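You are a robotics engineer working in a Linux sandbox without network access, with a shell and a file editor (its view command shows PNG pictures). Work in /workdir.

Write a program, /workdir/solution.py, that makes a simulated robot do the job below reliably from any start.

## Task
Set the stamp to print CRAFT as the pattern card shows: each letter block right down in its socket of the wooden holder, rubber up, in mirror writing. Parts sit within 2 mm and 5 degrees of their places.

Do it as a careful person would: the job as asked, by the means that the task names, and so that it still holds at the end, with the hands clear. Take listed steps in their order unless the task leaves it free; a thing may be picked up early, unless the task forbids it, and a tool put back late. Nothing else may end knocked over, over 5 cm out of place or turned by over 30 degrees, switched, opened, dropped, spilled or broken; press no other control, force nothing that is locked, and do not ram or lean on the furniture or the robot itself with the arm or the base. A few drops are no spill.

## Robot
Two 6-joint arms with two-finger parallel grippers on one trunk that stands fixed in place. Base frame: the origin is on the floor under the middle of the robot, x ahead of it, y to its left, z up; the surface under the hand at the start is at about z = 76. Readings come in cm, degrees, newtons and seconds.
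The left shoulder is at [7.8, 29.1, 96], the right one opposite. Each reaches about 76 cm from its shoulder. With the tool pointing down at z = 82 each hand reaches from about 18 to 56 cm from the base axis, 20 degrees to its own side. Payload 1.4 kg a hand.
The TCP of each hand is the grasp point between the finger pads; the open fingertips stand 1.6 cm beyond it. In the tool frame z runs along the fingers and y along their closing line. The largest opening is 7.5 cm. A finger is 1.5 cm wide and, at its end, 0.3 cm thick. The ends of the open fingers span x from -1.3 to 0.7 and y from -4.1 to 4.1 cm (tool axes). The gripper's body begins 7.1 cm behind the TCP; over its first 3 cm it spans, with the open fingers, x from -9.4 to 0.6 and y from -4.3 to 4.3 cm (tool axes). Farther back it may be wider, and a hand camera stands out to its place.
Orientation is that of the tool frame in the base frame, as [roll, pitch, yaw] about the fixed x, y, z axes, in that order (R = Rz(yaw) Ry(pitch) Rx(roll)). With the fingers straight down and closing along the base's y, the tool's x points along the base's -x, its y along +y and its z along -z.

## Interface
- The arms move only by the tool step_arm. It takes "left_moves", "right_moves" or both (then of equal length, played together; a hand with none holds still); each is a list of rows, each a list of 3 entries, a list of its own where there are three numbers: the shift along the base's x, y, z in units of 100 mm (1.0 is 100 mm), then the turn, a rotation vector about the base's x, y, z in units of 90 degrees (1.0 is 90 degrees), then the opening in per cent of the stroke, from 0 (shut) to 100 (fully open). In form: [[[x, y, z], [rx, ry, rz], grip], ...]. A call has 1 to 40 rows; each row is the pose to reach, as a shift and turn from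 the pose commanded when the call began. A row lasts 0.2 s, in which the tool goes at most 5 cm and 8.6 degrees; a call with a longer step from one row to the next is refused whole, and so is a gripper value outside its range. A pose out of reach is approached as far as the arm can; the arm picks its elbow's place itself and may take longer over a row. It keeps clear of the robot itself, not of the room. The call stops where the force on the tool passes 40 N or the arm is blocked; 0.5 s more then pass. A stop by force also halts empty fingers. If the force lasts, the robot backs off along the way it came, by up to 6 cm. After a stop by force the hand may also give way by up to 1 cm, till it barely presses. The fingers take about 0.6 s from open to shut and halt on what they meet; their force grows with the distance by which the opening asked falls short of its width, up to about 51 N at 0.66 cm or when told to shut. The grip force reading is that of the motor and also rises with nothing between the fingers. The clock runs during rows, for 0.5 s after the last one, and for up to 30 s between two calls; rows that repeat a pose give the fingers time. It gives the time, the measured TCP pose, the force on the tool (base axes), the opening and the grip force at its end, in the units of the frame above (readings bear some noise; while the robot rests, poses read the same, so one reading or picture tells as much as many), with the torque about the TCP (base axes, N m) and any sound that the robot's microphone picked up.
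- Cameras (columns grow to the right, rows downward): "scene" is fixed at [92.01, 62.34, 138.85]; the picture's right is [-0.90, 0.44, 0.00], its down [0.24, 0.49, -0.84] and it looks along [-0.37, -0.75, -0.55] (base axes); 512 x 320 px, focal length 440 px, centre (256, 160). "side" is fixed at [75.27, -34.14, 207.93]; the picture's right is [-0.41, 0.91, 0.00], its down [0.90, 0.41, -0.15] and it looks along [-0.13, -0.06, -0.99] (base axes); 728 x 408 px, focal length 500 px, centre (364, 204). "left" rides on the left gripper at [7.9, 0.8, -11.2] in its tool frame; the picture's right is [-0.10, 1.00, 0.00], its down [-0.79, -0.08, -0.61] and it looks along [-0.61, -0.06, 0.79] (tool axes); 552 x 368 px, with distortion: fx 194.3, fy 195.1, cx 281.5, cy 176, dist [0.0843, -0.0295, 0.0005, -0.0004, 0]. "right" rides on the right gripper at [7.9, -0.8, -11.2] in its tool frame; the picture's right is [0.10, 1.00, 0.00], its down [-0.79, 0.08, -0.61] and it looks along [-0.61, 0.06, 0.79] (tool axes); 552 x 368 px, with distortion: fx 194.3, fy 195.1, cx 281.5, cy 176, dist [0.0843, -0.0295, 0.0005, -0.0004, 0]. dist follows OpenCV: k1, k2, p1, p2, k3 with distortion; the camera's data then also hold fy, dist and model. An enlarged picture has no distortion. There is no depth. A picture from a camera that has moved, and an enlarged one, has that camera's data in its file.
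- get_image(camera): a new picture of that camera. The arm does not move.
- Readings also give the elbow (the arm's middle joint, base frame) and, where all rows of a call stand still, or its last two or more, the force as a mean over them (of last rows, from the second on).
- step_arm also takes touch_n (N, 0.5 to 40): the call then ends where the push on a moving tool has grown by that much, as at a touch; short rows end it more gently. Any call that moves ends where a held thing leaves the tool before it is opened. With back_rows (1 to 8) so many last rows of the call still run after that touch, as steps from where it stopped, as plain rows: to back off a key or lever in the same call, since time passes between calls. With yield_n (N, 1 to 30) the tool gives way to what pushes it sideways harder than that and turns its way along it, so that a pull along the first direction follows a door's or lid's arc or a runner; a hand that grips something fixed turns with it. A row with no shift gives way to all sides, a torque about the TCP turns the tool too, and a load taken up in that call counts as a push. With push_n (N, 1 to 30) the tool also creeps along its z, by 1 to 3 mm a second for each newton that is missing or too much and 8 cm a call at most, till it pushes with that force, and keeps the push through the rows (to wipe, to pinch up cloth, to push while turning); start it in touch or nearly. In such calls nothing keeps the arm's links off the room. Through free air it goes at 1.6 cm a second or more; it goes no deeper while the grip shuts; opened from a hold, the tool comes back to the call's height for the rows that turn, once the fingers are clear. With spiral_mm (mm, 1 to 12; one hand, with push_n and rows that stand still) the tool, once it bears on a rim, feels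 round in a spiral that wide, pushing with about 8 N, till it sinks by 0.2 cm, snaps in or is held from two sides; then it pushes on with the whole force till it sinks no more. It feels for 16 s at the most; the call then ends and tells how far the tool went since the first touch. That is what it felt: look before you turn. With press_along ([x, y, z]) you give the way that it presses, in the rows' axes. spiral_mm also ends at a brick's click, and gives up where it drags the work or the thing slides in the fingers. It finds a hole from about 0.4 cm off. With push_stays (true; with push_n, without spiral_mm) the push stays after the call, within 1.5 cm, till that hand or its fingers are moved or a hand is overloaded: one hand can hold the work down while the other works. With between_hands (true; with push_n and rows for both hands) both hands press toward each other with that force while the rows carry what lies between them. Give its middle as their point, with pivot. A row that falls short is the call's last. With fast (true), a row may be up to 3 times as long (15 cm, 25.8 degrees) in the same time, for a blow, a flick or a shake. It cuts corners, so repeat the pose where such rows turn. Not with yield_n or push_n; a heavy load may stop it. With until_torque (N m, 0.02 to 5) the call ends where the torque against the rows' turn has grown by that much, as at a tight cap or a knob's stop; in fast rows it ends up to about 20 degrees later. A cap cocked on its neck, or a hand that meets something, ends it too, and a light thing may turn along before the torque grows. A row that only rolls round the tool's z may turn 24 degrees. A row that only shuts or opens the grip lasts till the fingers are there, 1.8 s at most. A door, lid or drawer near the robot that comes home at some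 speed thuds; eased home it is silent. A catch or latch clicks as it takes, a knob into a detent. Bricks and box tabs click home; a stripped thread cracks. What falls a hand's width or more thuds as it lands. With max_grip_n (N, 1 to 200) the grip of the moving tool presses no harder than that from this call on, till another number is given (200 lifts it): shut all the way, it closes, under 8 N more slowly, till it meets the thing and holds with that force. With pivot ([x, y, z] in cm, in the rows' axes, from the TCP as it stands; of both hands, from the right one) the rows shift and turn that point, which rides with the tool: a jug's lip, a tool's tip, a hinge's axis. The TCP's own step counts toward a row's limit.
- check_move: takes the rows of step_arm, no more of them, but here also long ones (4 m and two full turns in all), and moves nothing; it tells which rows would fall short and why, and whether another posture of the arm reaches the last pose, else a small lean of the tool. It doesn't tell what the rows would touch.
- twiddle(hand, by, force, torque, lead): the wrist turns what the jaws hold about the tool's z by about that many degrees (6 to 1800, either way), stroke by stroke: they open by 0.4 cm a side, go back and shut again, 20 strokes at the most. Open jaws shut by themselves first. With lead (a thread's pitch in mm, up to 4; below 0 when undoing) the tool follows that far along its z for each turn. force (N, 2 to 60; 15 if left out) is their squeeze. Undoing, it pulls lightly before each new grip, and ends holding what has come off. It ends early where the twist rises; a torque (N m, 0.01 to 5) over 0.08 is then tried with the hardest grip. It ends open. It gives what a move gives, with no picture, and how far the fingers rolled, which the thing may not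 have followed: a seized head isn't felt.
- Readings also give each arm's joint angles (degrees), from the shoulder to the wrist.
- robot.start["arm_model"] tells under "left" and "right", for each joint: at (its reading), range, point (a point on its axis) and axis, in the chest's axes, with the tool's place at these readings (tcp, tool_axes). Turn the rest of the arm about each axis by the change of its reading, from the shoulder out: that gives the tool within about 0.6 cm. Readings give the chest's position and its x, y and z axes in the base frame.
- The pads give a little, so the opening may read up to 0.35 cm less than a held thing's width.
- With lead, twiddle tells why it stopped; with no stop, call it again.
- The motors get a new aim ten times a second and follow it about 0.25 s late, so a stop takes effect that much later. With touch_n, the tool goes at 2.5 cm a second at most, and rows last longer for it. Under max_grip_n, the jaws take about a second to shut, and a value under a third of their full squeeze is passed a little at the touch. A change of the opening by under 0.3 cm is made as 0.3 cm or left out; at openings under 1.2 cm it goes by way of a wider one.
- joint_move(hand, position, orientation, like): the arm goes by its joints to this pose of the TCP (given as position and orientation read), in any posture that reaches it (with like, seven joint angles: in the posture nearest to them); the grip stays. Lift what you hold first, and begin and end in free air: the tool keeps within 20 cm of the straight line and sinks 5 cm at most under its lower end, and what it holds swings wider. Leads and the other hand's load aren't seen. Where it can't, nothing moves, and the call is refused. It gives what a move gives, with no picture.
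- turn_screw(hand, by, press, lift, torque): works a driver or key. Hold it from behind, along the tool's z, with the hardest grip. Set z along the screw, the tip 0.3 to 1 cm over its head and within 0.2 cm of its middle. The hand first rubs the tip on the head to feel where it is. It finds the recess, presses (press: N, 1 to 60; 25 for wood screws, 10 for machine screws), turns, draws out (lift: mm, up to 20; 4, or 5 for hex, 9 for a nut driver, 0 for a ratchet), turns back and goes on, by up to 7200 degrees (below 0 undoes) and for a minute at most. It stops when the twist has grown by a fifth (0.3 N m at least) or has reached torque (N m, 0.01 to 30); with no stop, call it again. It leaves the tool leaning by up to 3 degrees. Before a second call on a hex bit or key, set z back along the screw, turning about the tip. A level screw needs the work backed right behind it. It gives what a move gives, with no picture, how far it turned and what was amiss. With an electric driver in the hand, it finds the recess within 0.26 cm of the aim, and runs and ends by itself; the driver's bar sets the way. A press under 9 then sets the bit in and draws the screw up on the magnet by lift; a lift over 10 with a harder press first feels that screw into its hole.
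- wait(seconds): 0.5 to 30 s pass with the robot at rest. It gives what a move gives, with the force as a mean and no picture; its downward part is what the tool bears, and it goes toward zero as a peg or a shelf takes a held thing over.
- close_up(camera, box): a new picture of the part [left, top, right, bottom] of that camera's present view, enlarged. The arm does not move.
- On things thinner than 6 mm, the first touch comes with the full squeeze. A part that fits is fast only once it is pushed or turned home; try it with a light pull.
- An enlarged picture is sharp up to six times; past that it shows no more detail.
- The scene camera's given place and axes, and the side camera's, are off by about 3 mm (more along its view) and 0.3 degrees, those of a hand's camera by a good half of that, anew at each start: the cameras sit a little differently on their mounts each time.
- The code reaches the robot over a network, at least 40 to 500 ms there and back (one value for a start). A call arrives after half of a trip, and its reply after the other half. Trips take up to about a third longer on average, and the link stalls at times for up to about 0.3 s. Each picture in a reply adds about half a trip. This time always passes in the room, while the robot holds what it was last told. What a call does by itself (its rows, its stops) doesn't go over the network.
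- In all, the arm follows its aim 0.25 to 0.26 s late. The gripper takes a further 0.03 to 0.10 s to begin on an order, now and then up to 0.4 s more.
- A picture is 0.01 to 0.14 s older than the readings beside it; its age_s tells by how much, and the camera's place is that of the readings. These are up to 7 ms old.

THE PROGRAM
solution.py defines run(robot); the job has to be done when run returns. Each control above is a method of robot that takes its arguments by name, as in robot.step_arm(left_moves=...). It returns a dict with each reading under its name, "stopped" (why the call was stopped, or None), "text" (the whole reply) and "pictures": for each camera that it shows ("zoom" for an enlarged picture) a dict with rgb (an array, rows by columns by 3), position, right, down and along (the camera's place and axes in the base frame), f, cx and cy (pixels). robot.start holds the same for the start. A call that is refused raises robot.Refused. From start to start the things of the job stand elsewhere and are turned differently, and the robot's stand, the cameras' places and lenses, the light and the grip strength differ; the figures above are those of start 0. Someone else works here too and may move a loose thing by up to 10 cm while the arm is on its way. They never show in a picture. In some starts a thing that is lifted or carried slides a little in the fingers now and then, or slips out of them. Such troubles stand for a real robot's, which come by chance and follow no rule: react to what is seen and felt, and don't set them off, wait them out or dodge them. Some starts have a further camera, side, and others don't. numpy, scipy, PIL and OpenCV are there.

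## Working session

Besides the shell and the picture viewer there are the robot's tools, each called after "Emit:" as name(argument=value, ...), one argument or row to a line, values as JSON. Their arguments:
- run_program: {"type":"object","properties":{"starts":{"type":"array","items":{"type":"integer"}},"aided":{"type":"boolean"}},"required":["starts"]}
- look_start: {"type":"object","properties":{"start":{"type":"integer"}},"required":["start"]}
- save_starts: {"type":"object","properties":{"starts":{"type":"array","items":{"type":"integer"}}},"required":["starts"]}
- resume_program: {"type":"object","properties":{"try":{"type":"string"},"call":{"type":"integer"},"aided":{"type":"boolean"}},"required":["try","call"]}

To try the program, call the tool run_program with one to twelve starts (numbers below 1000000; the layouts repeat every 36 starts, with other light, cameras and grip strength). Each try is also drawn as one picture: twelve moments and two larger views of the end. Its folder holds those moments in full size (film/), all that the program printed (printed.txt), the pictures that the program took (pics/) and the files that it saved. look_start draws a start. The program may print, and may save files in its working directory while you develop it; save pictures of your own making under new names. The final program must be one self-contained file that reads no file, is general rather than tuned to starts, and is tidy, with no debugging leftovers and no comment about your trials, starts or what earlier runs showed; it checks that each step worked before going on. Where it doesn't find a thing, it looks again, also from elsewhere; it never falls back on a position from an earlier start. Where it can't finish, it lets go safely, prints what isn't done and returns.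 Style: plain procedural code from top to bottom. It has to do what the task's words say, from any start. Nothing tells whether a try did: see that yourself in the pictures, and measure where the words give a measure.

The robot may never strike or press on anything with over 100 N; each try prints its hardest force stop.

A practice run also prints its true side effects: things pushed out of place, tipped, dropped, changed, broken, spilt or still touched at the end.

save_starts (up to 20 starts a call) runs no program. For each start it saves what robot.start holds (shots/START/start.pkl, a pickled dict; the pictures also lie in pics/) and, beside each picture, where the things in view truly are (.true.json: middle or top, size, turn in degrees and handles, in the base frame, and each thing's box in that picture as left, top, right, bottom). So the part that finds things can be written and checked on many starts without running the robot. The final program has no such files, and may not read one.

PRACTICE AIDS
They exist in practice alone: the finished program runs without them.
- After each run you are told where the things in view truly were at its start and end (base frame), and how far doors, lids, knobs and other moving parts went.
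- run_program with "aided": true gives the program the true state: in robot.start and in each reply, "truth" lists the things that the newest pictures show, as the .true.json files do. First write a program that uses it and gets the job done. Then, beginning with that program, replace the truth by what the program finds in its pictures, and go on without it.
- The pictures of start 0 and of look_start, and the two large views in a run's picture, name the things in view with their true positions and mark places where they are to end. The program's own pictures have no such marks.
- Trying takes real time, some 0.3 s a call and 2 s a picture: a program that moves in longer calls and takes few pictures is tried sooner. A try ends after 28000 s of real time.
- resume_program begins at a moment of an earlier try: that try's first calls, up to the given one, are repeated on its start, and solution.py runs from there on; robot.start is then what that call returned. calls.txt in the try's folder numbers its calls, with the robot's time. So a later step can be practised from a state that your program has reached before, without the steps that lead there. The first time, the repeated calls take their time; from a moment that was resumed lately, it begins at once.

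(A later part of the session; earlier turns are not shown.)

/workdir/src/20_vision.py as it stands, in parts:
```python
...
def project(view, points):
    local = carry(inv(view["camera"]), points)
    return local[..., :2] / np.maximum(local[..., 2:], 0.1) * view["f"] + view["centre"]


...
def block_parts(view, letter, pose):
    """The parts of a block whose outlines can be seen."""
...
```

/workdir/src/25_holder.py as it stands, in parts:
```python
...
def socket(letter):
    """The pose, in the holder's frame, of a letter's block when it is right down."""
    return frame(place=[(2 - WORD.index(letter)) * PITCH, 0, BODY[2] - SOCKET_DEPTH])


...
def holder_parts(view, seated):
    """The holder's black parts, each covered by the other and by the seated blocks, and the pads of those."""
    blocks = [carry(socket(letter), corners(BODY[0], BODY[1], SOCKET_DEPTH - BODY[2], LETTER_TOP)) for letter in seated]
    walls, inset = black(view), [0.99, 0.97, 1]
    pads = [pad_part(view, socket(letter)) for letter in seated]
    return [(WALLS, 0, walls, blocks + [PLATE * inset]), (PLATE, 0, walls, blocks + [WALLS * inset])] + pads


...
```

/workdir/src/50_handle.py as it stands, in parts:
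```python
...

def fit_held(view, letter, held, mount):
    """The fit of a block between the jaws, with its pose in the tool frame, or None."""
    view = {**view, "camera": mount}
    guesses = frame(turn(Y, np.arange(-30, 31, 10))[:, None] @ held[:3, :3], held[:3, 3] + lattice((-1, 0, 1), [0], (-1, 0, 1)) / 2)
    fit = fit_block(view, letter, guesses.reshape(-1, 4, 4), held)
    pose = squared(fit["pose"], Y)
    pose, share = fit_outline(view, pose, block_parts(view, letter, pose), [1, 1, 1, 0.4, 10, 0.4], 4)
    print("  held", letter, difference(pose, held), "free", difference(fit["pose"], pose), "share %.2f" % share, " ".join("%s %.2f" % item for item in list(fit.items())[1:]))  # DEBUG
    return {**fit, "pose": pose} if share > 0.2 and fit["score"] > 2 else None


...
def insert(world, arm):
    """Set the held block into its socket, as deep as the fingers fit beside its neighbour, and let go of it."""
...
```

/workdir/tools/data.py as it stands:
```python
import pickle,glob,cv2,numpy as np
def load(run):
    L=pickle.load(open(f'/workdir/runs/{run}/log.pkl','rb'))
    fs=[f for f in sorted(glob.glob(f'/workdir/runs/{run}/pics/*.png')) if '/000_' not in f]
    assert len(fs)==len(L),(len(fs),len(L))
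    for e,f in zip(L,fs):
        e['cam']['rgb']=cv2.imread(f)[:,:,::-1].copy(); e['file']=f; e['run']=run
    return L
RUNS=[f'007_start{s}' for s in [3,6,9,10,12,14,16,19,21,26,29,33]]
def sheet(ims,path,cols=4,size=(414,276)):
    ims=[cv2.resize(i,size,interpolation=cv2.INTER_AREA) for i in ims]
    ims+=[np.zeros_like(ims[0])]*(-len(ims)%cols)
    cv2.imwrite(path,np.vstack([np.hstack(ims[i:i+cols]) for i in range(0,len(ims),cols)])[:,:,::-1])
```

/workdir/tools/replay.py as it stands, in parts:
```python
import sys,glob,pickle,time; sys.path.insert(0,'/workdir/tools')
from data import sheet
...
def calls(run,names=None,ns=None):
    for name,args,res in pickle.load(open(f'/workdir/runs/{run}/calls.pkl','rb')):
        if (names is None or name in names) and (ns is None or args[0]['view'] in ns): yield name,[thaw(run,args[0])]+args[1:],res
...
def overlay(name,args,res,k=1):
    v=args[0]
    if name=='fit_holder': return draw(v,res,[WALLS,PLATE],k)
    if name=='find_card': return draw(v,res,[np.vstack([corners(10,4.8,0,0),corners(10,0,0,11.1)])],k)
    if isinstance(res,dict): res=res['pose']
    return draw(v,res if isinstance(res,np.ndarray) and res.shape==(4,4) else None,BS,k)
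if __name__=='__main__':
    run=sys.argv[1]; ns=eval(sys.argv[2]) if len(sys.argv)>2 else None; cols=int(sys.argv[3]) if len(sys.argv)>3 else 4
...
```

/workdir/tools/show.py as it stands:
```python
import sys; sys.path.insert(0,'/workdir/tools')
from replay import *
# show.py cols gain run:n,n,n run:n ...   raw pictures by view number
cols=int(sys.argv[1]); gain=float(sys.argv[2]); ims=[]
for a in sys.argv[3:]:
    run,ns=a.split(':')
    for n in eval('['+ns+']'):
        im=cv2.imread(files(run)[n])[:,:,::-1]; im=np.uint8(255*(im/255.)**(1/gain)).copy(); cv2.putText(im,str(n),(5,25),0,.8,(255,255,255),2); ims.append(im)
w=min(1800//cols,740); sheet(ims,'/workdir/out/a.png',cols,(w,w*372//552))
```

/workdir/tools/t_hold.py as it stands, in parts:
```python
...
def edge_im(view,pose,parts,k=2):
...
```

Emit:
run_program(
  starts=[1,3,5,6,9,12,14,31],
  aided=true,
)

```text
start 1: the program ran to its end; ended at 556 s after 363 calls; force stops 0; side effects: none; picture: runs/016_start1/film.png
truly, at the start (base frame, cm): stamp holder middle [50.4, -19.9, 77.5], turned -117.0 degrees; red letter block middle [38.7, -7.3, 77.5], turned -99.0 degrees; yellow letter block middle [62.2, -16.3, 77.5], turned -95.0 degrees; blue letter block middle [68.0, 8.6, 77.5], turned -10.0 degrees; green letter block middle [38.5, 6.9, 77.5], turned 25.0 degrees; orange letter block middle [51.8, 2.9, 78.3], turned -101.0 degrees; stamp pattern card middle [47.7, -44.5, 81.5], turned -96.0 degrees; white letter block middle [45.6, 0.8, 78.3], turned -87.0 degrees; purple letter block middle [51.4, -2.0, 78.3], turned -3.0 degrees; letter board middle [48.6, 0.6, 76.4], turned -93.0 degrees; felt pen middle [62.3, 19.4, 76.6], turned -174.0 degrees
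truly, at the end (base frame, cm): stamp holder middle [50.0, -20.6, 77.5], turned -117.0 degrees; red letter block middle [47.5, -25.4, 79.5], turned -117.0 degrees; yellow letter block middle [48.7, -23.0, 79.5], turned -117.0 degrees; blue letter block middle [50.0, -20.6, 79.5], turned -117.0 degrees; green letter block middle [51.2, -18.1, 79.5], turned -117.0 degrees; orange letter block middle [52.5, -15.7, 79.5], turned -117.0 degrees; stamp pattern card middle [47.7, -44.5, 81.5], turned -96.0 degrees
truly, parts that move: peg's sprung half turns from 0 (shut) to 14 (open) degrees: -0 at the start, -0 to -0 on the way, -0 at the end; peg's sprung half turns from 0 (shut) to 14 (open) degrees: -0 at the start, -0 to -0 on the way, -0 at the end; peg's sprung half turns from 0 (shut) to 14 (open) degrees: -0 at the start, -0 to -0 on the way, -0 at the end
[149] The stamp is set to print CRAFT.

start 3: the program ran to its end; ended at 693 s after 393 calls; force stops 0; side effects: none; picture: runs/016_start3/film.png
truly, at the start (base frame, cm): stamp holder middle [46.4, -15.1, 77.5], turned -99.0 degrees; red letter block middle [38.3, -11.3, 77.5], turned -5.0 degrees; yellow letter block middle [59.7, -12.1, 77.5], turned -105.0 degrees; blue letter block middle [54.8, 17.7, 77.4], turned -13.0 degrees; green letter block middle [36.5, 9.1, 77.5], turned -50.0 degrees; orange letter block middle [50.3, 7.6, 78.3], turned -111.0 degrees; stamp pattern card middle [42.5, -35.6, 81.5], turned -119.0 degrees; purple letter block middle [49.0, 2.8, 78.3], turned -13.0 degrees; white letter block middle [43.8, 6.6, 78.3], turned -97.0 degrees; letter board middle [46.7, 5.9, 76.4], turned -103.0 degrees; folded paper strip middle [69.5, -16.6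, 76.4], its own corners [[58.7, -18.5, 76.0], [74.0, -17.6, 76.2], [77.4, -14.5, 76.3], [58.7, -15.7, 76.1]], 94% lying open; felt pen middle [61.7, 23.2, 76.6], turned -175.0 degrees
truly, at the end (base frame, cm): stamp holder middle [46.2, -15.4, 77.5], turned -100.0 degrees; red letter block middle [45.3, -20.8, 79.5], turned -99.0 degrees; yellow letter block middle [45.8, -18.1, 79.5], turned -100.0 degrees; blue letter block middle [32.7, -2.0, 77.4], turned 59.0 degrees; green letter block middle [36.5, 9.1, 77.5], turned -50.0 degrees; orange letter block middle [50.3, 7.6, 78.3], turned -111.0 degrees; white letter block middle [43.8, 6.6, 78.3], turned -97.0 degrees; purple letter block middle [49.0, 2.8, 78.3], turned -13.0 degrees; letter board middle [46.7, 5.9, 76.4], turned -103.0 degrees; stamp pattern card middle [42.5, -35.6, 81.5], turned -119.0 degrees; pen cap middle [62.2, 17.8, 76.6], turned -175.0 degrees; folded paper strip middle [69.5, -16.6, 76.4], its own corners [[58.7, -18.5, 76.0], [74.0, -17.6, 76.2], [77.4, -14.5, 76.3], [58.7, -15.7, 76.1]], 94% lying open; felt pen middle [61.7, 23.2, 76.6], turned -175.0 degrees; paper strip middle [74.9, -2.8, 76.1], its own corners [[89.7, -5.1, 76.2], [60.8, 1.9, 76.2], [60.2, -0.7, 76.1], [89.0, -7.6, 76.1]], 100% lying open; paper strip middle [75.3, -2.0, 76.1], its own corners [[90.2, -2.0, 76.3], [60.6, 0.4, 76.1], [60.4, -2.2, 76.1], [90.0, -4.2, 76.2]], 100% lying open; paper strip middle [75.5, 0.8, 76.0], its own corners [[90.5, 0.9, 76.1], [60.8, 3.3, 76.1], [60.6, 0.7, 76.1], [90.2, -1.7, 76.1]], 100% lying open
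truly, parts that move: peg's sprung half turns from 0 (shut) to 14 (open) degrees: -0 at the start, -0 to -0 on the way, -0 at the end; peg's sprung half turns from 0 (shut) to 14 (open) degrees: -0 at the start, -0 to -0 on the way, -0 at the end; peg's sprung half turns from 0 (shut) to 14 (open) degrees: -0 at the start, -0 to -0 on the way, -0 at the end
[96] Looking again: block A can't be made out.
[114] Looking again: block A can't be made out.
[133] Looking again: block A can't be made out.
[155] Looking again: block A can't be made out.
[175] Looking again: block A can't be made out.
ABORT too many troubles

start 5: the program ran to its end; ended at 1012 s after 566 calls; force stops 0; side effects: none; picture: runs/016_start5/film.png
truly, at the start (base frame, cm): stamp holder middle [45.5, -12.2, 77.5], turned -105.0 degrees; red letter block middle [41.9, 4.9, 78.3], turned 62.0 degrees; yellow letter block middle [63.9, 0.4, 77.5], turned 65.0 degrees; blue letter block middle [60.6, 17.8, 77.5], turned -111.0 degrees; green letter block middle [40.1, 26.4, 77.5], turned 146.0 degrees; orange letter block middle [46.5, 13.6, 78.3], turned -100.0 degrees; white letter block middle [40.4, 11.4, 78.3], turned -86.0 degrees; letter board middle [43.4, 11.3, 76.4], turned -92.0 degrees; purple letter block middle [46.2, 8.7, 78.3], turned -2.0 degrees; stamp pattern card middle [47.0, -34.7, 81.5], turned -109.0 degrees; pen cap middle [57.2, 24.6, 76.6], turned -169.0 degrees; felt pen middle [56.2, 29.9, 76.6], turned -169.0 degrees; peg's sprung half middle [66.7, 27.8, 77.1], turned to -0.0 degrees (shut 0.0, open 14.0); folded paper strip middle [68.0, -8.8, 76.4], its own corners [[57.4, -11.8, 76.0], [72.6, -9.4, 76.2], [75.6, -5.9, 76.3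], [57.2, -9.1, 76.1]], 94% lying open; clothes peg middle [66.5, 28.3, 76.4], turned -68.0 degrees
truly, at the end (base frame, cm): stamp holder middle [44.9, -14.0, 77.5], turned -109.0 degrees; red letter block middle [43.1, -19.2, 79.5], turned -109.0 degrees; yellow letter block middle [44.0, -16.6, 79.5], turned -109.0 degrees; blue letter block middle [44.9, -14.0, 79.5], turned -109.0 degrees; green letter block middle [45.8, -11.5, 79.5], turned -110.0 degrees; orange letter block middle [46.7, -8.9, 79.9], turned -109.0 degrees; white letter block middle [40.4, 11.4, 78.3], turned -86.0 degrees; purple letter block middle [46.2, 8.7, 78.3], turned -2.0 degrees; stamp pattern card middle [47.0, -34.7, 81.5], turned -109.0 degrees; letter board middle [43.4, 11.3, 76.4], turned -92.0 degrees; pen cap middle [57.2, 24.6, 76.6], turned -169.0 degrees; folded paper strip middle [68.0, -8.8, 76.4], its own corners [[57.4, -11.8, 76.0], [72.6, -9.4, 76.2], [75.6, -5.9, 76.3], [57.2, -9.1, 76.1]], 94% lying open; felt pen middle [56.2, 29.9, 76.6], turned -169.0 degrees; paper strip middle [72.0, 5.4, 76.1], its own corners [[86.9, 4.6, 76.2], [57.5, 8.7, 76.2], [57.1, 6.0, 76.1], [86.5, 2.0, 76.1]], 100% lying open; paper strip middle [72.3, 6.3, 76.1], its own corners [[87.1, 7.8, 76.3], [57.4, 7.1, 76.1], [57.5, 4.5, 76.1], [87.1, 5.6, 76.2]], 100% lying open; paper strip middle [72.2, 9.1, 76.0], its own corners [[87.1, 10.7, 76.1], [57.3, 10.0, 76.1], [57.4, 7.4, 76.1], [87.1, 8.1, 76.1]], 100% lying open
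truly, parts that move: peg's sprung half turns from 0 (shut) to 14 (open) degrees: -0 at the start, -0 to -0 on the way, -0 at the end; glue stick knob turns from 0 (shut) to 360 (open) degrees: -0 at the start, -0 to -0 on the way, -0 at the end; peg's sprung half turns from 0 (shut) to 14 (open) degrees: -0 at the start, -0 to -0 on the way, -0 at the end; peg's sprung half turns from 0 (shut) to 14 (open) degrees: -0 at the start, -0 to -0 on the way, -0 at the end
[163] Looking again: block T can't be found.
[176] Looking again: there is no way to take block T.
[188] Looking again: there is no way to take block T.
[212] Looking again: block T is not in the fingers.
[235] Looking again: block T can't be found.
ABORT too many troubles

start 6: the program ran to its end; ended at 709 s after 441 calls; force stops 0; side effects: none; picture: runs/016_start6/film.png
truly, at the start (base frame, cm): stamp holder middle [52.3, -17.0, 77.5], turned -89.0 degrees; red letter block middle [41.9, -17.6, 77.5], turned 18.0 degrees; yellow letter block middle [64.7, -4.1, 77.5], turned 125.0 degrees; blue letter block middle [56.0, 15.7, 78.0], turned 41.0 degrees; green letter block middle [50.6, 18.6, 77.5], turned -33.0 degrees; orange letter block middle [54.6, 6.7, 78.3], turned -95.0 degrees; white letter block middle [48.6, 4.0, 78.3], turned -81.0 degrees; purple letter block middle [54.6, 1.8, 78.3], turned 3.0 degrees; letter board middle [51.6, 4.2, 76.4], turned -87.0 degrees; stamp pattern card middle [54.4, -38.4, 81.5], turned -107.0 degrees
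truly, at the end (base frame, cm): stamp holder middle [52.0, -17.8, 77.5], turned -90.0 degrees; red letter block middle [52.1, -23.3, 79.5], turned -90.0 degrees; yellow letter block middle [52.0, -20.6, 79.5], turned -90.0 degrees; blue letter block middle [52.0, -17.8, 79.5], turned -90.0 degrees; green letter block middle [52.0, -15.1, 79.5], turned -90.0 degrees; orange letter block middle [52.0, -12.3, 79.5], turned -90.0 degrees; stamp pattern card middle [54.4, -38.4, 81.5], turned -107.0 degrees
truly, parts that move: peg's sprung half turns from 0 (shut) to 14 (open) degrees: -0 at the start, -0 to -0 on the way, -0 at the end
[165] The stamp is set to print CRAFT.

start 9: the program ran to its end; ended at 798 s after 514 calls; force stops 0; side effects: none; picture: runs/016_start9/film.png
truly, at the start (base frame, cm): stamp holder middle [50.7, -8.5, 77.5], turned -66.0 degrees; red letter block middle [37.8, 6.3, 77.1], turned -169.0 degrees; yellow letter block middle [70.7, 1.6, 77.5], turned 164.0 degrees; blue letter block middle [66.7, 23.5, 77.5], turned -36.0 degrees; green letter block middle [37.5, 23.0, 77.4], turned -75.0 degrees; orange letter block middle [49.3, 16.9, 78.3], turned -96.0 degrees; white letter block middle [43.3, 14.3, 78.3], turned -82.0 degrees; stamp pattern card middle [46.0, -28.9, 81.5], turned -132.0 degrees; purple letter block middle [49.3, 12.0, 78.3], turned 2.0 degrees; letter board middle [46.3, 14.4, 76.4], turned -88.0 degrees; felt pen middle [59.9, 33.0, 76.6], turned -171.0 degrees
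truly, at the end (base frame, cm): stamp holder middle [50.8, -9.7, 77.5], turned -67.0 degrees; red letter block middle [53.0, -14.7, 79.5], turned -67.0 degrees; yellow letter block middle [51.9, -12.2, 79.5], turned -67.0 degrees; blue letter block middle [50.8, -9.7, 79.5], turned -67.0 degrees; green letter block middle [49.7, -7.2, 79.5], turned -66.0 degrees; orange letter block middle [48.7, -4.7, 79.5], turned -67.0 degrees; stamp pattern card middle [46.0, -28.9, 81.5], turned -132.0 degrees; white letter block middle [43.3, 14.3, 78.3], turned -82.0 degrees; letter board middle [46.3, 14.4, 76.4], turned -88.0 degrees; purple letter block middle [49.3, 12.0, 78.3], turned 2.0 degrees; felt pen middle [59.9, 33.0, 76.6], turned -171.0 degrees; pen cap middle [60.7, 27.7, 76.6], turned -171.0 degrees
truly, parts that move: glue stick knob turns from 0 (shut) to 360 (open) degrees: -0 at the start, -0 to -0 on the way, -0 at the end; peg's sprung half turns from 0 (shut) to 14 (open) degrees: -0 at the start, -0 to -0 on the way, -0 at the end; peg's sprung half turns from 0 (shut) to 14 (open) degrees: -0 at the start, -0 to -0 on the way, -0 at the end; peg's sprung half turns from 0 (shut) to 14 (open) degrees: -0 at the start, -0 to -0 on the way, -0 at the end
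[56] Looking again: block C can't be found.
[189] The stamp is set to print CRAFT.

start 12: the program ran to its end; ended at 635 s after 373 calls; force stops 0; side effects: none; picture: runs/016_start12/film.png
truly, at the start (base frame, cm): stamp holder middle [53.1, -19.1, 77.5], turned -93.0 degrees; red letter block middle [42.7, -11.0, 77.5], turned -176.0 degrees; yellow letter block middle [58.0, -7.4, 78.3], turned -100.0 degrees; blue letter block middle [57.6, 14.3, 77.4], turned -178.0 degrees; green letter block middle [40.6, 1.7, 77.5], turned 3.0 degrees; orange letter block middle [57.0, 4.4, 78.3], turned -103.0 degrees; white letter block middle [50.7, 2.6, 78.3], turned -89.0 degrees; purple letter block middle [56.3, -0.4, 78.3], turned -5.0 degrees; letter board middle [53.6, 2.3, 76.4], turned -95.0 degrees; stamp pattern card middle [57.9, -40.9, 81.5], turned -122.0 degrees
truly, at the end (base frame, cm): stamp holder middle [52.8, -20.0, 77.5], turned -93.0 degrees; red letter block middle [52.5, -25.5, 79.5], turned -93.0 degrees; yellow letter block middle [52.7, -22.8, 79.5], turned -93.0 degrees; blue letter block middle [52.8, -20.0, 79.5], turned -93.0 degrees; green letter block middle [52.9, -17.3, 79.5], turned -92.0 degrees; orange letter block middle [53.0, -14.5, 79.5], turned -93.0 degrees; stamp pattern card middle [57.9, -40.9, 81.5], turned -122.0 degrees
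truly, parts that move: peg's sprung half turns from 0 (shut) to 14 (open) degrees: -0 at the start, -0 to -0 on the way, -0 at the end; peg's sprung half turns from 0 (shut) to 14 (open) degrees: -0 at the start, -0 to -0 on the way, -0 at the end; peg's sprung half turns from 0 (shut) to 14 (open) degrees: -0 at the start, -0 to -0 on the way, -0 at the end
[149] The stamp is set to print CRAFT.

start 14: the program ran to its end; ended at 733 s after 443 calls; force stops 0; side effects: none; picture: runs/016_start14/film.png
truly, at the start (base frame, cm): stamp holder middle [42.2, -16.7, 77.5], turned -89.0 degrees; red letter block middle [39.3, -6.1, 77.1], turned 47.0 degrees; yellow letter block middle [45.4, -2.7, 78.3], turned 19.0 degrees; blue letter block middle [53.6, 6.9, 77.5], turned 27.0 degrees; green letter block middle [41.2, 14.6, 78.3], turned 68.0 degrees; orange letter block middle [46.8, 8.0, 78.3], turned -102.0 degrees; stamp pattern card middle [44.1, -36.4, 81.5], turned -95.0 degrees; white letter block middle [40.6, 6.1, 78.3], turned -88.0 degrees; purple letter block middle [46.3, 3.2, 78.3], turned -4.0 degrees; letter board middle [43.6, 5.9, 76.4], turned -94.0 degrees; felt pen middle [56.8, 25.1, 76.6], turned -171.0 degrees; folded paper strip middle [67.5, -14.0, 76.4], its own corners [[56.8, -16.7, 76.0], [72.0, -14.6, 76.2], [75.2, -11.3, 76.3], [56.7, -13.9, 76.1]], 94% lying open; pen cap middle [57.7, 19.8, 76.6], turned -171.0 degrees
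truly, at the end (base frame, cm): stamp holder middle [41.3, -17.9, 77.5], turned -90.0 degrees; red letter block middle [41.4, -23.4, 79.5], turned -90.0 degrees; yellow letter block middle [41.3, -20.7, 79.5], turned -90.0 degrees; blue letter block middle [41.3, -17.9, 79.5], turned -90.0 degrees; green letter block middle [41.3, -15.2, 79.5], turned -90.0 degrees; orange letter block middle [41.3, -12.4, 79.5], turned -89.0 degrees; stamp pattern card middle [44.1, -36.4, 81.5], turned -95.0 degrees; felt pen middle [56.8, 25.1, 76.6], turned -171.0 degrees; white letter block middle [40.6, 6.1, 78.3], turned -88.0 degrees; letter board middle [43.6, 5.9, 76.4], turned -94.0 degrees
truly, parts that move: glue stick knob turns from 0 (shut) to 360 (open) degrees: -0 at the start, -0 to -0 on the way, -0 at the end; peg's sprung half turns from 0 (shut) to 14 (open) degrees: -0 at the start, -0 to -0 on the way, -0 at the end
[83] Looking again: block A is not where it was.
[184] The stamp is set to print CRAFT.

start 31: the program ran to its end; ended at 798 s after 437 calls; force stops 0; side effects: none; picture: runs/016_start31/film.png
truly, at the start (base frame, cm): stamp holder middle [52.9, -15.2, 77.5], turned -68.0 degrees; red letter block middle [42.5, -14.4, 77.5], turned 114.0 degrees; yellow letter block middle [68.2, -7.1, 77.5], turned -161.0 degrees; blue letter block middle [51.9, 21.2, 77.5], turned -27.0 degrees; green letter block middle [38.6, 1.9, 77.5], turned 63.0 degrees; orange letter block middle [54.2, 6.8, 78.3], turned -100.0 degrees; stamp pattern card middle [48.0, -37.3, 81.5], turned -127.0 degrees; white letter block middle [48.0, 4.6, 78.3], turned -86.0 degrees; purple letter block middle [53.8, 1.9, 78.3], turned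 -2.0 degrees; letter board middle [51.0, 4.5, 76.4], turned -92.0 degrees
truly, at the end (base frame, cm): stamp holder middle [52.8, -16.4, 77.5], turned -67.0 degrees; red letter block middle [54.9, -21.5, 79.5], turned -67.0 degrees; yellow letter block middle [53.8, -18.9, 79.5], turned -67.0 degrees; blue letter block middle [52.8, -16.4, 79.5], turned -67.0 degrees; green letter block middle [51.7, -13.9, 79.5], turned -67.0 degrees; orange letter block middle [50.6, -11.4, 79.5], turned -67.0 degrees; stamp pattern card middle [48.0, -37.3, 81.5], turned -127.0 degrees
truly, parts that move: glue stick knob turns from 0 (shut) to 360 (open) degrees: -0 at the start, -0 to -0 on the way, -0 at the end; peg's sprung half turns from 0 (shut) to 14 (open) degrees: -0 at the start, -0 to -0 on the way, -0 at the end; peg's sprung half turns from 0 (shut) to 14 (open) degrees: -0 at the start, -0 to -0 on the way, -0 at the end; peg's sprung half turns from 0 (shut) to 14 (open) degrees: -0 at the start, -0 to -0 on the way, -0 at the end
[83] Looking again: block A is not where it was.
[172] The stamp is set to print CRAFT.
```

```bash
cd /workdir; cat > tools/lg <<'EOF'
#!/bin/bash
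# lg run from to [exclude-pattern]
awk -v a=$2 -v b=$3 '{n=substr($1,2)+0; if(n>=a&&n<=b){$1=$1;print}}' /workdir/runs/$1/log.txt | grep -vE "holder share${4:+|$4}" | sed -E 's/ merit [-0-9.]+//; s/askew.tilt.short //; s/ free \[[^]]*\]//' | cut -c1-150
EOF
chmod +x tools/lg; tools/lg 016_start3 84 96; echo; tools/lg 016_start5 150 163 "holder|held|settled|seated [CRA]"; echo; tools/lg 016_start9 44 56 "holder|held|settled|seated [RAFT]"
```

```text
[84] saw A [57.31 24.82 77.26] [57.13 24.82 77.35] up [ 0.02 -1. -0.03] share 0.86 sure 3.82 match 0.91 score 7.64
[84] grasp A left 0.0 0.0 0.0 k 3 phi 90 cost 9.2 [-11. 66. -44. -22. -0. -92.]
[85] saw A [57.13 24.91 77.45] [57.19 24.89 77.29] up [-0. -1. -0.02] share 0.90 sure 4.05 match 0.91 score 7.62
[85] at grasp [-0.07 0.05 -0.23 0.12 0.17 0.09] seen shift [ 0.08 0.04 -0.1 ]
[86] saw A [57.21 24.95 77.35] [57.21 24.92 77.32] up [-0.01 -1. -0.02] share 0.92 sure 4.46 match 0.91 score 7.05
[86] at grasp [-0.01 0.07 0.19 0.06 -0.1 0.09] seen shift [0.02 0.01 0. ]
[86] opening 2.13 [-0.03 0.04 0.19 0.06 -0.1 0.09]
[87] held A [ 0.01 -0.19 0.05 0.16 -1.05 0.1 ] share 0.93 share 0.92 sure 4.63 match 0.93 score 7.40
[87] rest [33. -2. 77.4] up [ 0. -1. 0.] tip 0 cost 8.7 [-48. 52. -18. -33. -0. 18.]
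[87] rest [33. -2. 77.4] up [ 0. -1. 0.] tip 0 cost 8.7 [-48. 52. -18. -33. -0. 18.]
[88] held A [-0.03 0.01 0.03 0.08 -0.45 -0.21] share 0.91 share 0.94 sure 5.36 match 0.92 score 8.47
[88] rest [33. -2. 77.4] up [ 0. -1. 0.] tip 0 cost 8.7 [-48. 52. -19. -32. -0. 18.]
[89] taken 0.00
[89] down 0.3 [-0.17 0.06 0.03 0.2 0.26 -0.05]
[89] down 0.7 [-0.05 0.12 0. 0.16 0.39 0.25]
[90] saw A [33. -2. 77.4] [32.77 -1.8 77.6 ] up [-0.02 -1. -0.01] share 0.98 sure 4.29 match 0.95 score 8.85
[90] grasp A right 0.0 0.0 0.0 k 3 phi 40 cost 6.7 [ 63. 40. 13. -49. -50. -95.]
[90] TEXT time: 367.9
[90] TRAVEL right [ 65. 34. 9. -38. -50. -98.] [-3.16 -2.79 1.18 1.59 3.22 4.96]
[91] saw A [32.75 -1.76 77.65] [33.15 -2.05 77.52] up [-0.02 -1. -0. ] share 0.73 sure 16.09 match 0.86 score 12.51
[91] grasp A right 0.0 0.0 0.0 k 3 phi 40 cost 5.9 [ 63. 40. 13. -49. -50. -95.]
[91] TRAVEL right [ 65. 34. 9. -38. -50. -98.] [-3.61 -2.8 1.38 1.06 2.68 4.56]
[92] saw A [32.94 -1.97 77.64] [33.12 -1.94 77.55] up [-0.02 -1. -0.01] share 0.76 sure 16.28 match 0.87 score 12.89
[92] grasp A right 0.0 0.0 0.0 k 3 phi 40 cost 5.9 [ 63. 40. 13. -49. -50. -95.]
[92] TRAVEL right [ 65. 34. 9. -38. -50. -98.] [-3.69 -2.73 0.74 1.21 2.81 4.59]
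[93] saw A [32.9 -1.85 77.67] [33.11 -1.95 77.53] up [ 0.01 -1. -0. ] share 0.73 sure 15.75 match 0.86 score 12.59
[93] grasp A right 0.0 0.0 0.0 k 3 phi 40 cost 5.9 [ 63. 40. 13. -50. -50. -95.]
[93] TRAVEL right [ 65. 35. 9. -38. -50. -98.] [-3.78 -2.66 0.61 0.97 2.7 4.33]
[94] saw A [33.1 -1.96 77.53] [33.11 -1.93 77.53] up [ 0.01 -1. -0. ] share 0.94 sure 15.63 match 0.85 score 12.52
[94] grasp A right 0.0 0.0 0.0 k 3 phi 40 cost 5.9 [ 63. 40. 14. -51. -50. -93.]
[94] TRAVEL right [ 65. 34. 10. -40. -50. -96.] [-3.61 -2.08 1.18 1.32 2.58 4.36]
[95] saw A [33.12 -1.91 77.52] [33.13 -1.95 77.55] up [-0.01 -1. -0.01] share 0.81 sure 16.48 match 0.86 score 12.77
[95] grasp A right 0.0 0.0 0.0 k 3 phi 40 cost 5.9 [ 63. 40. 13. -49. -50. -95.]
[95] TRAVEL right [ 65. 34. 9. -38. -50. -98.] [-3.56 -2.56 0.96 1.56 2.68 4.31]
[96] saw A [32.92 -1.87 77.66] [33.07 -2.02 77.52] up [-0.02 -1. -0.01] share 0.71 sure 16.07 match 0.86 score 12.53
[96] Looking again: block A can't be made out.
[96] TEXT time: 402.6
[96] TRAVEL right [ 33. 9. -23. -4. -8. -22.] [ 1.3 6.91 -0.43 1.35 -7.08 -7.96]

[150] fit [-0.28 0.25 3.4 -0.95 -0.69 -0.53] opening 2.1
[152] fit [-0.16 -0.08 0.81 -2.06 -0.16 -0.97] opening 2.1
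[152] landing [-0.12 -0.06 -0.05 -1.84 -0.29 -0.97] height -0.29
[154] fit [-0.02 0.01 1.43 -1.11 -0.87 -0.02] opening 2.1
[154] landing [-0.05 -0.12 -0.05 -1.47 -0.65 -0.02] height 0.33
[156] fit [-0. -0.13 1.72 -1.23 -0.86 -0.08] opening 2.1
[156] landing [-0.07 -0.33 -0.05 -1.86 -0.49 -0.09] height 0.62
[158] fit [-0.16 -0.02 1.6 -0.76 -0.46 0.23] opening 2.1
[158] landing [-0.22 -0.19 -0.05 -1.28 -0.15 0.22] height 0.50
[160] fit [-0.11 -0.05 1.16 -1.21 -0.66 -0.18] opening 2.1
[160] landing [-0.1 -0.11 -0.05 -1.31 -0.6 -0.18] height 0.06
[162] fit [-0.01 -0.19 0.64 -1.85 -0.71 -0.18] opening 2.1
[163] seated F [-0. -0. 0.02 -0.01 -0.06 0.04] share 0.57 match 0.89 reverse 0.08
[163] seated T [ 0. -0. 0.2 0. 0. -0. ] share 0.00 match 0.59 reverse -0.04
[163] Looking again: block T can't be found.

[45] fit [ 0.26 -0.3 1.78 -0.63 -0.23 -0.17] opening 2.11
[45] landing [ 0.24 -0.56 -0.05 -1.49 -0.15 -0.17] height 0.68
[47] fit [0.09 0.38 1.91 0.75 0.4 0.02] opening 2.11
[47] landing [ 0.05 0.11 -0.05 -0.25 0.5 0.02] height 0.81
[49] fit [ 0.04 0.14 1.86 0.24 0.57 -0.07] opening 2.11
[49] landing [ 0. -0.13 -0.05 -0.71 0.65 -0.07] height 0.76
[51] fit [ 0.04 0.18 1.86 0.3 0.54 -0.03] opening 2.1
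[51] landing [ 0. -0.09 -0.05 -0.65 0.63 -0.04] height 0.76
[53] fit [-0.06 0.37 1.89 1.09 0.52 -0.25] opening 2.1
[53] landing [-0.1 0.12 -0.05 0.11 0.61 -0.26] height 0.79
[55] fit [-0.1 0.03 0.66 -0.39 0.39 0.64] opening 2.1
[56] seated C [-0. 0. 0.02 -0.04 -0.03 -0.01] share 0.07 match 0.83 reverse 0.39
[56] Looking again: block C can't be found.
```

```bash
cd /workdir && python3 tools/show.py 3 1.4 016_start3:93,94,95 016_start5:161,162,163 016_start9:54,55,56
```

```text
(no output)
```

View /workdir/out/a.png

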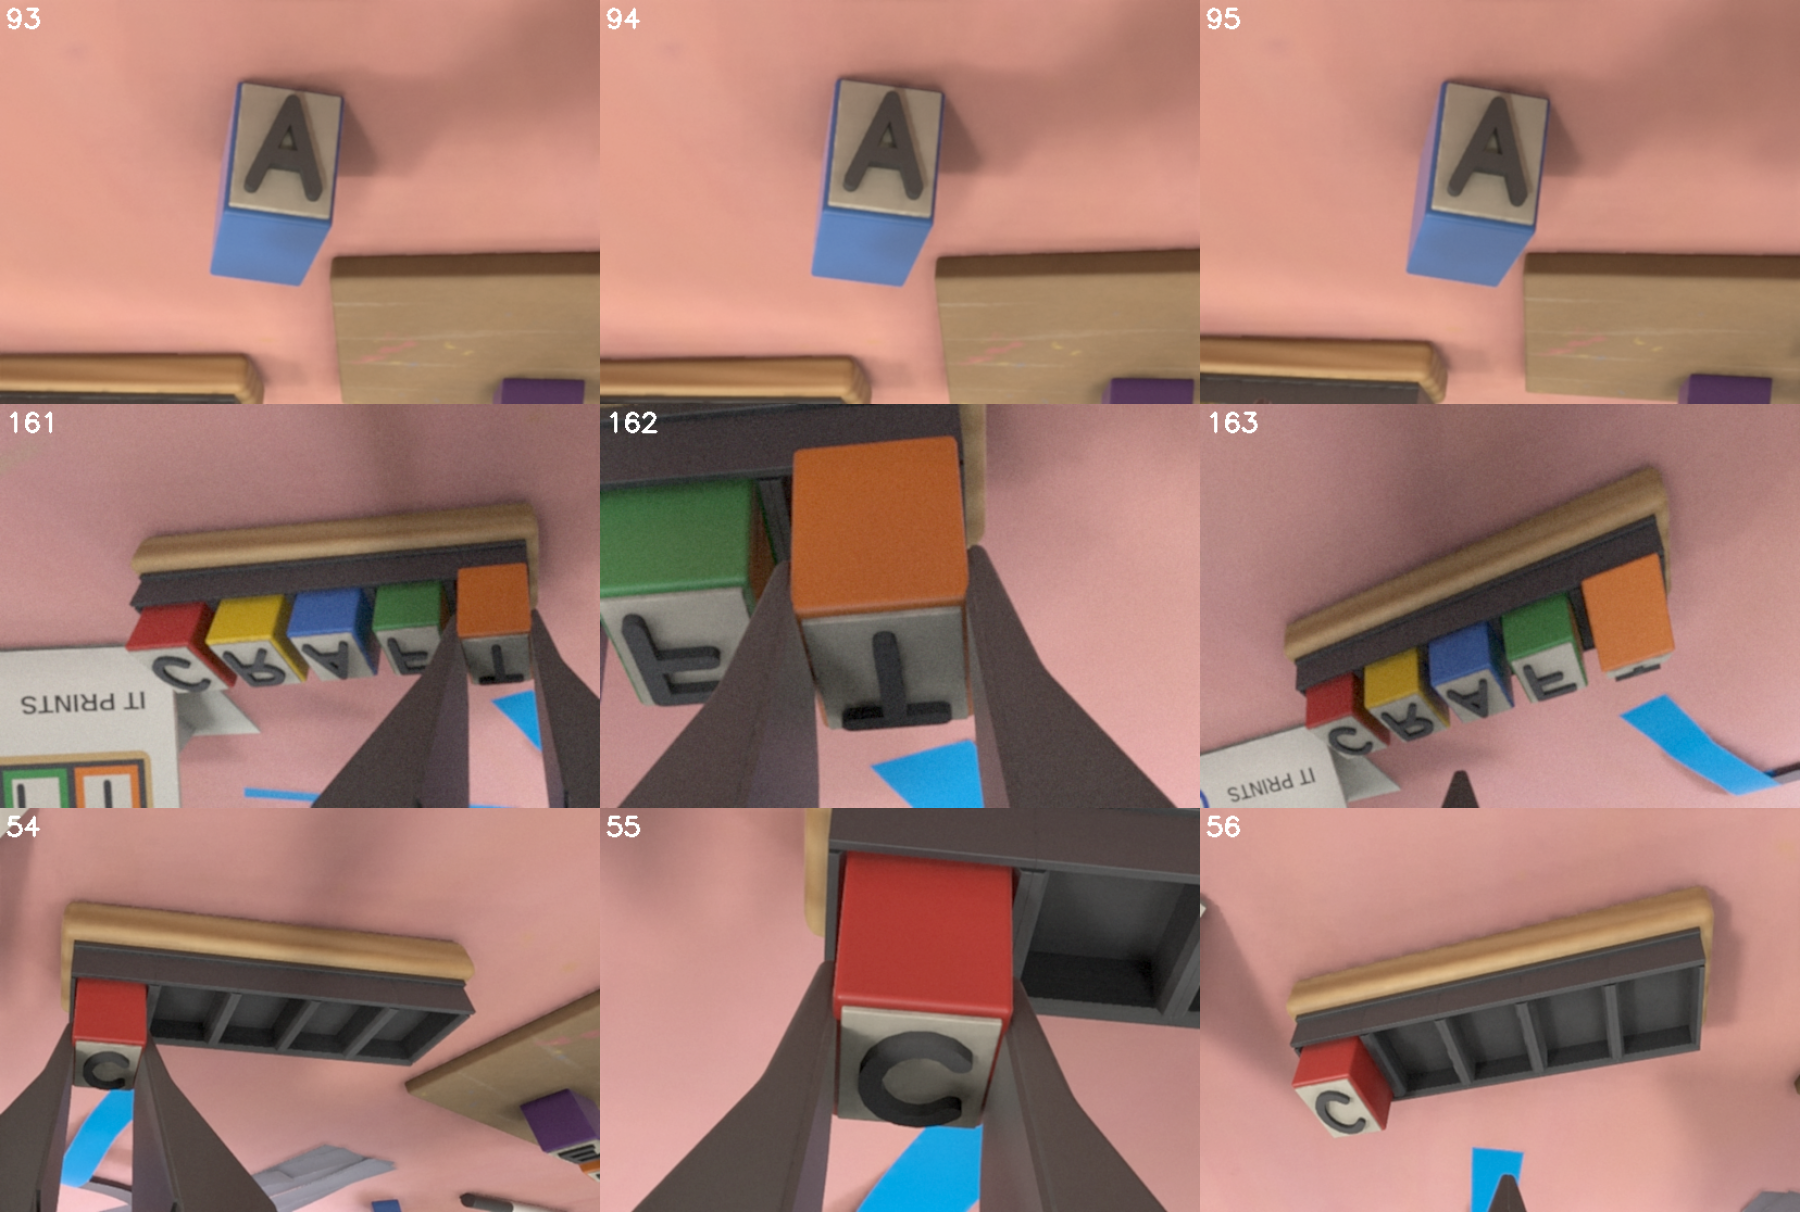

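```bash
cd /workdir && grep -A22 -m1 "TEXT" runs/016_start3/log.txt | cut -c1-200 | head -12; grep -c TEXT runs/01[56]_*/log.txt | tr '\n' ' '; echo; tools/lg 016_start5 143 162 "landing"; cat runs/016_start3/calls.txt | sed -n '225,250p' | cut -c1-250 | grep -v "step_arm$" | grep -v "close_up$"
```

```text
[90]   TEXT time: 367.9
left_position: [25.02, 37.72, 100.02]
left_orientation: [-179.7, 5.8, -157.9]
left_ft_force: [5.2, 0.2, 2.7]
left_wrist_torque: [0.1, -0.03, 0.11]
left_opening: 3.65
left_grip_force: 0.0
left_joint angles: [-22.3, -10.1, 0.0, 108.5, 75.9, 89.7, -0.2]
left_elbow: [3.6, 28.99, 122.0]
right
[90]   TRAVEL right [ 65.  34.   9. -38. -50. -98.] [-3.16 -2.79  1.18  1.59  3.22  4.96]
[91]   saw A [32.75 -1.76 77.65] [33.15 -2.05 77.52] up [-0.02 -1.   -0.  ] share 0.73 merit 16.41 sure 16.09 match 0.86 score 12.51
runs/015_start0/log.txt:0 runs/015_start10/log.txt:0 runs/015_start19/log.txt:0 runs/015_start7/log.txt:0 runs/016_start1/log.txt:0 runs/016_start12/log.txt:0 runs/016_start14/log.txt:0 runs/016_start3/log.txt:13 runs/016_start31/log.txt:0 runs/016_start5/log.txt:0 runs/016_start6/log.txt:0 runs/016_start9/log.txt:0 
[143] saw T [45.5 12.82 78.25] [45.49 12.85 78.3 ] up [-0. -0.03 1. ] share 0.97 sure 7.56 match 0.89 score 8.08
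[143] at grasp [-0.08 0.16 -0.11 0.23 0.37 -0.05] seen shift [-0.05 0.04 0.11]
[144] saw T [45.45 12.86 78.35] [45.47 13.02 78.31] up [-0. -0. 1.] share 0.93 sure 6.41 match 0.88 score 7.69
[144] at grasp [-0.13 0.14 0.04 0.2 0.34 0.12] seen shift [ 0.01 0.17 -0.02]
[144] opening 2.1 [-0.13 0.13 0.04 0.2 0.34 0.12]
[145] held T [-0.07 -0.13 0.22 0.01 1.21 -0.16] share 0.88 share 0.89 sure 6.48 match 0.90 score 8.10
[145] rest [36.5 -3. 77.4] up [0. 0. 1.] tip 0 cost 3.5 [-47. 38. 8. -67. -1. -3.]
[147] holder [ 43.64 -13.89 79.27 0.2 1.27 -16.17]
[148] held T [ 0.02 0.01 -0.03 -0.07 -0.18 0.11] share 0.82 share 0.81 sure 6.50 match 0.84 score 8.01
[148] fit [-1.43 -1.16 6.63 -0.21 1.65 -1.69] opening 2.1
[149] holder [ 43.55 -13.83 79.43 0.88 0.43 -15.49]
[150] held T [ 0.02 -0. -0.02 0.03 0.3 0.17] share 0.85 share 0.85 sure 6.53 match 0.86 score 8.30
[150] fit [-0.28 0.25 3.4 -0.95 -0.69 -0.53] opening 2.1
[151] holder [ 43.56 -13.58 79.54 1.23 -0.41 -14.89]
[152] held T [ 0.12 0.01 -0.13 -0.2 0.85 0.1 ] share 0.83 share 0.82 sure 6.43 match 0.83 score 7.56
[152] fit [-0.16 -0.08 0.81 -2.06 -0.16 -0.97] opening 2.1
[152] settled [ 0.02 -0.58 0.63 -0.28 -0.12 -0.1 ] step [-0.26 0.04 1.01] expect [-0.03 -0.09 -0.05 -1.75 -0.72 -0.11]
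[153] holder [ 43.65 -13.58 79.52 1.18 -0.12 -14.92]
[154] held T [ 0.04 0. -0.06 0.01 -0.06 0.08] share 0.84 share 0.83 sure 6.43 match 0.85 score 8.16
[154] fit [-0.02 0.01 1.43 -1.11 -0.87 -0.02] opening 2.1
[154] settled [-0.03 0.03 0.84 0.31 -0.12 -0.04] step [-0.01 -0.04 0.01] expect [-0.16 -0.4 -0.05 -2.07 -0.44 -0.11]
[155] holder [ 43.66 -13.57 79.51 1.2 0.02 -14.96]
[156] held T [ 0.04 0. -0.05 -0. -0.01 0.09] share 0.85 share 0.85 sure 6.38 match 0.85 score 8.17
[156] fit [-0. -0.13 1.72 -1.23 -0.86 -0.08] opening 2.1
[156] settled [ 0.02 -0.25 0.9 0. 0.09 0.12] step [-0.71 0.31 -0.01] expect [-0.19 -0.24 -0.05 -1.45 -0.33 0.16]
[157] holder [ 43.63 -13.64 79.49 1.11 0.21 -15.01]
[158] held T [ 0.05 0. -0.07 0.03 -0.11 0.04] share 0.86 share 0.86 sure 6.39 match 0.85 score 8.16
[158] fit [-0.16 -0.02 1.6 -0.76 -0.46 0.23] opening 2.1
[158] settled [ 0.04 -0.1 1.03 -0.16 0.07 -0.04] step [-0.61 -0.3 -0.14] expect [-0.2 -0.21 -0.05 -1.17 -0.41 0.02]
[159] holder [ 43.6 -13.58 79.52 1.22 -0.03 -14.87]
[160] held T [ 0.1 0.01 -0.12 -0.26 0.77 0.06] share 0.83 share 0.84 sure 6.36 match 0.84 score 8.08
[160] fit [-0.11 -0.05 1.16 -1.21 -0.66 -0.18] opening 2.1
[160] settled [-0.02 -0.36 0.15 0.13 -0.06 -0.03] step [-0.33 -0.27 0.26] expect [-0.02 -0.12 -0.05 -1.4 -1.02 -0.07]
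[161] holder [ 43.6 -13.5 79.41 1.2 -0.05 -14.82]
[162] held T [ 0.13 0.01 -0.15 -0.08 0.92 0.12] share 0.81 share 0.84 sure 6.54 match 0.85 score 7.10
[162] fit [-0.01 -0.19 0.64 -1.85 -0.71 -0.18] opening 2.1
```

```bash
cd /workdir && cat > tools/t_pad.py <<'EOF'
import sys; sys.path.insert(0,'/workdir/tools')
from replay import *
from t_hold import edge_im
def crop(im,view,place,k,half):
    c=np.int32(project(view,place[None])[0]*k); h=int(half*k*view['f']/norm(place-view['camera'][:3,3]))
    return cv2.copyMakeBorder(im,h,h,h,h,0)[c[1]:c[1]+2*h,c[0]:c[0]+2*h].copy()
if __name__=='__main__':
    ims=[]
    for run,n,l in (('016_start9',56,'C'),('016_start5',163,'F'),('015_start10',125,'A'),('016_start5',161,'R')):
        for name,args,res in calls(run,['fit_holder'],[n]):
            v=args[0]; ims.append(crop(edge_im(v,res,holder_parts(v,[l]),6),v,(res@socket(l))[:3,3]+Z,6,2.3))
    for run,n in (('016_start5',156),('016_start9',53)):
        for name,args,res in calls(run,['fit_held'],[n]):
            v={**args[0],'camera':args[3]}; p=res['pose']; ims.append(crop(edge_im(v,p,block_parts(v,args[1],p),4),v,p[:3,3],4,2.5))
    sheet(ims,'out/a.png',3,(600,600))
EOF
python3 tools/t_pad.py
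```

```text
(no output)
```

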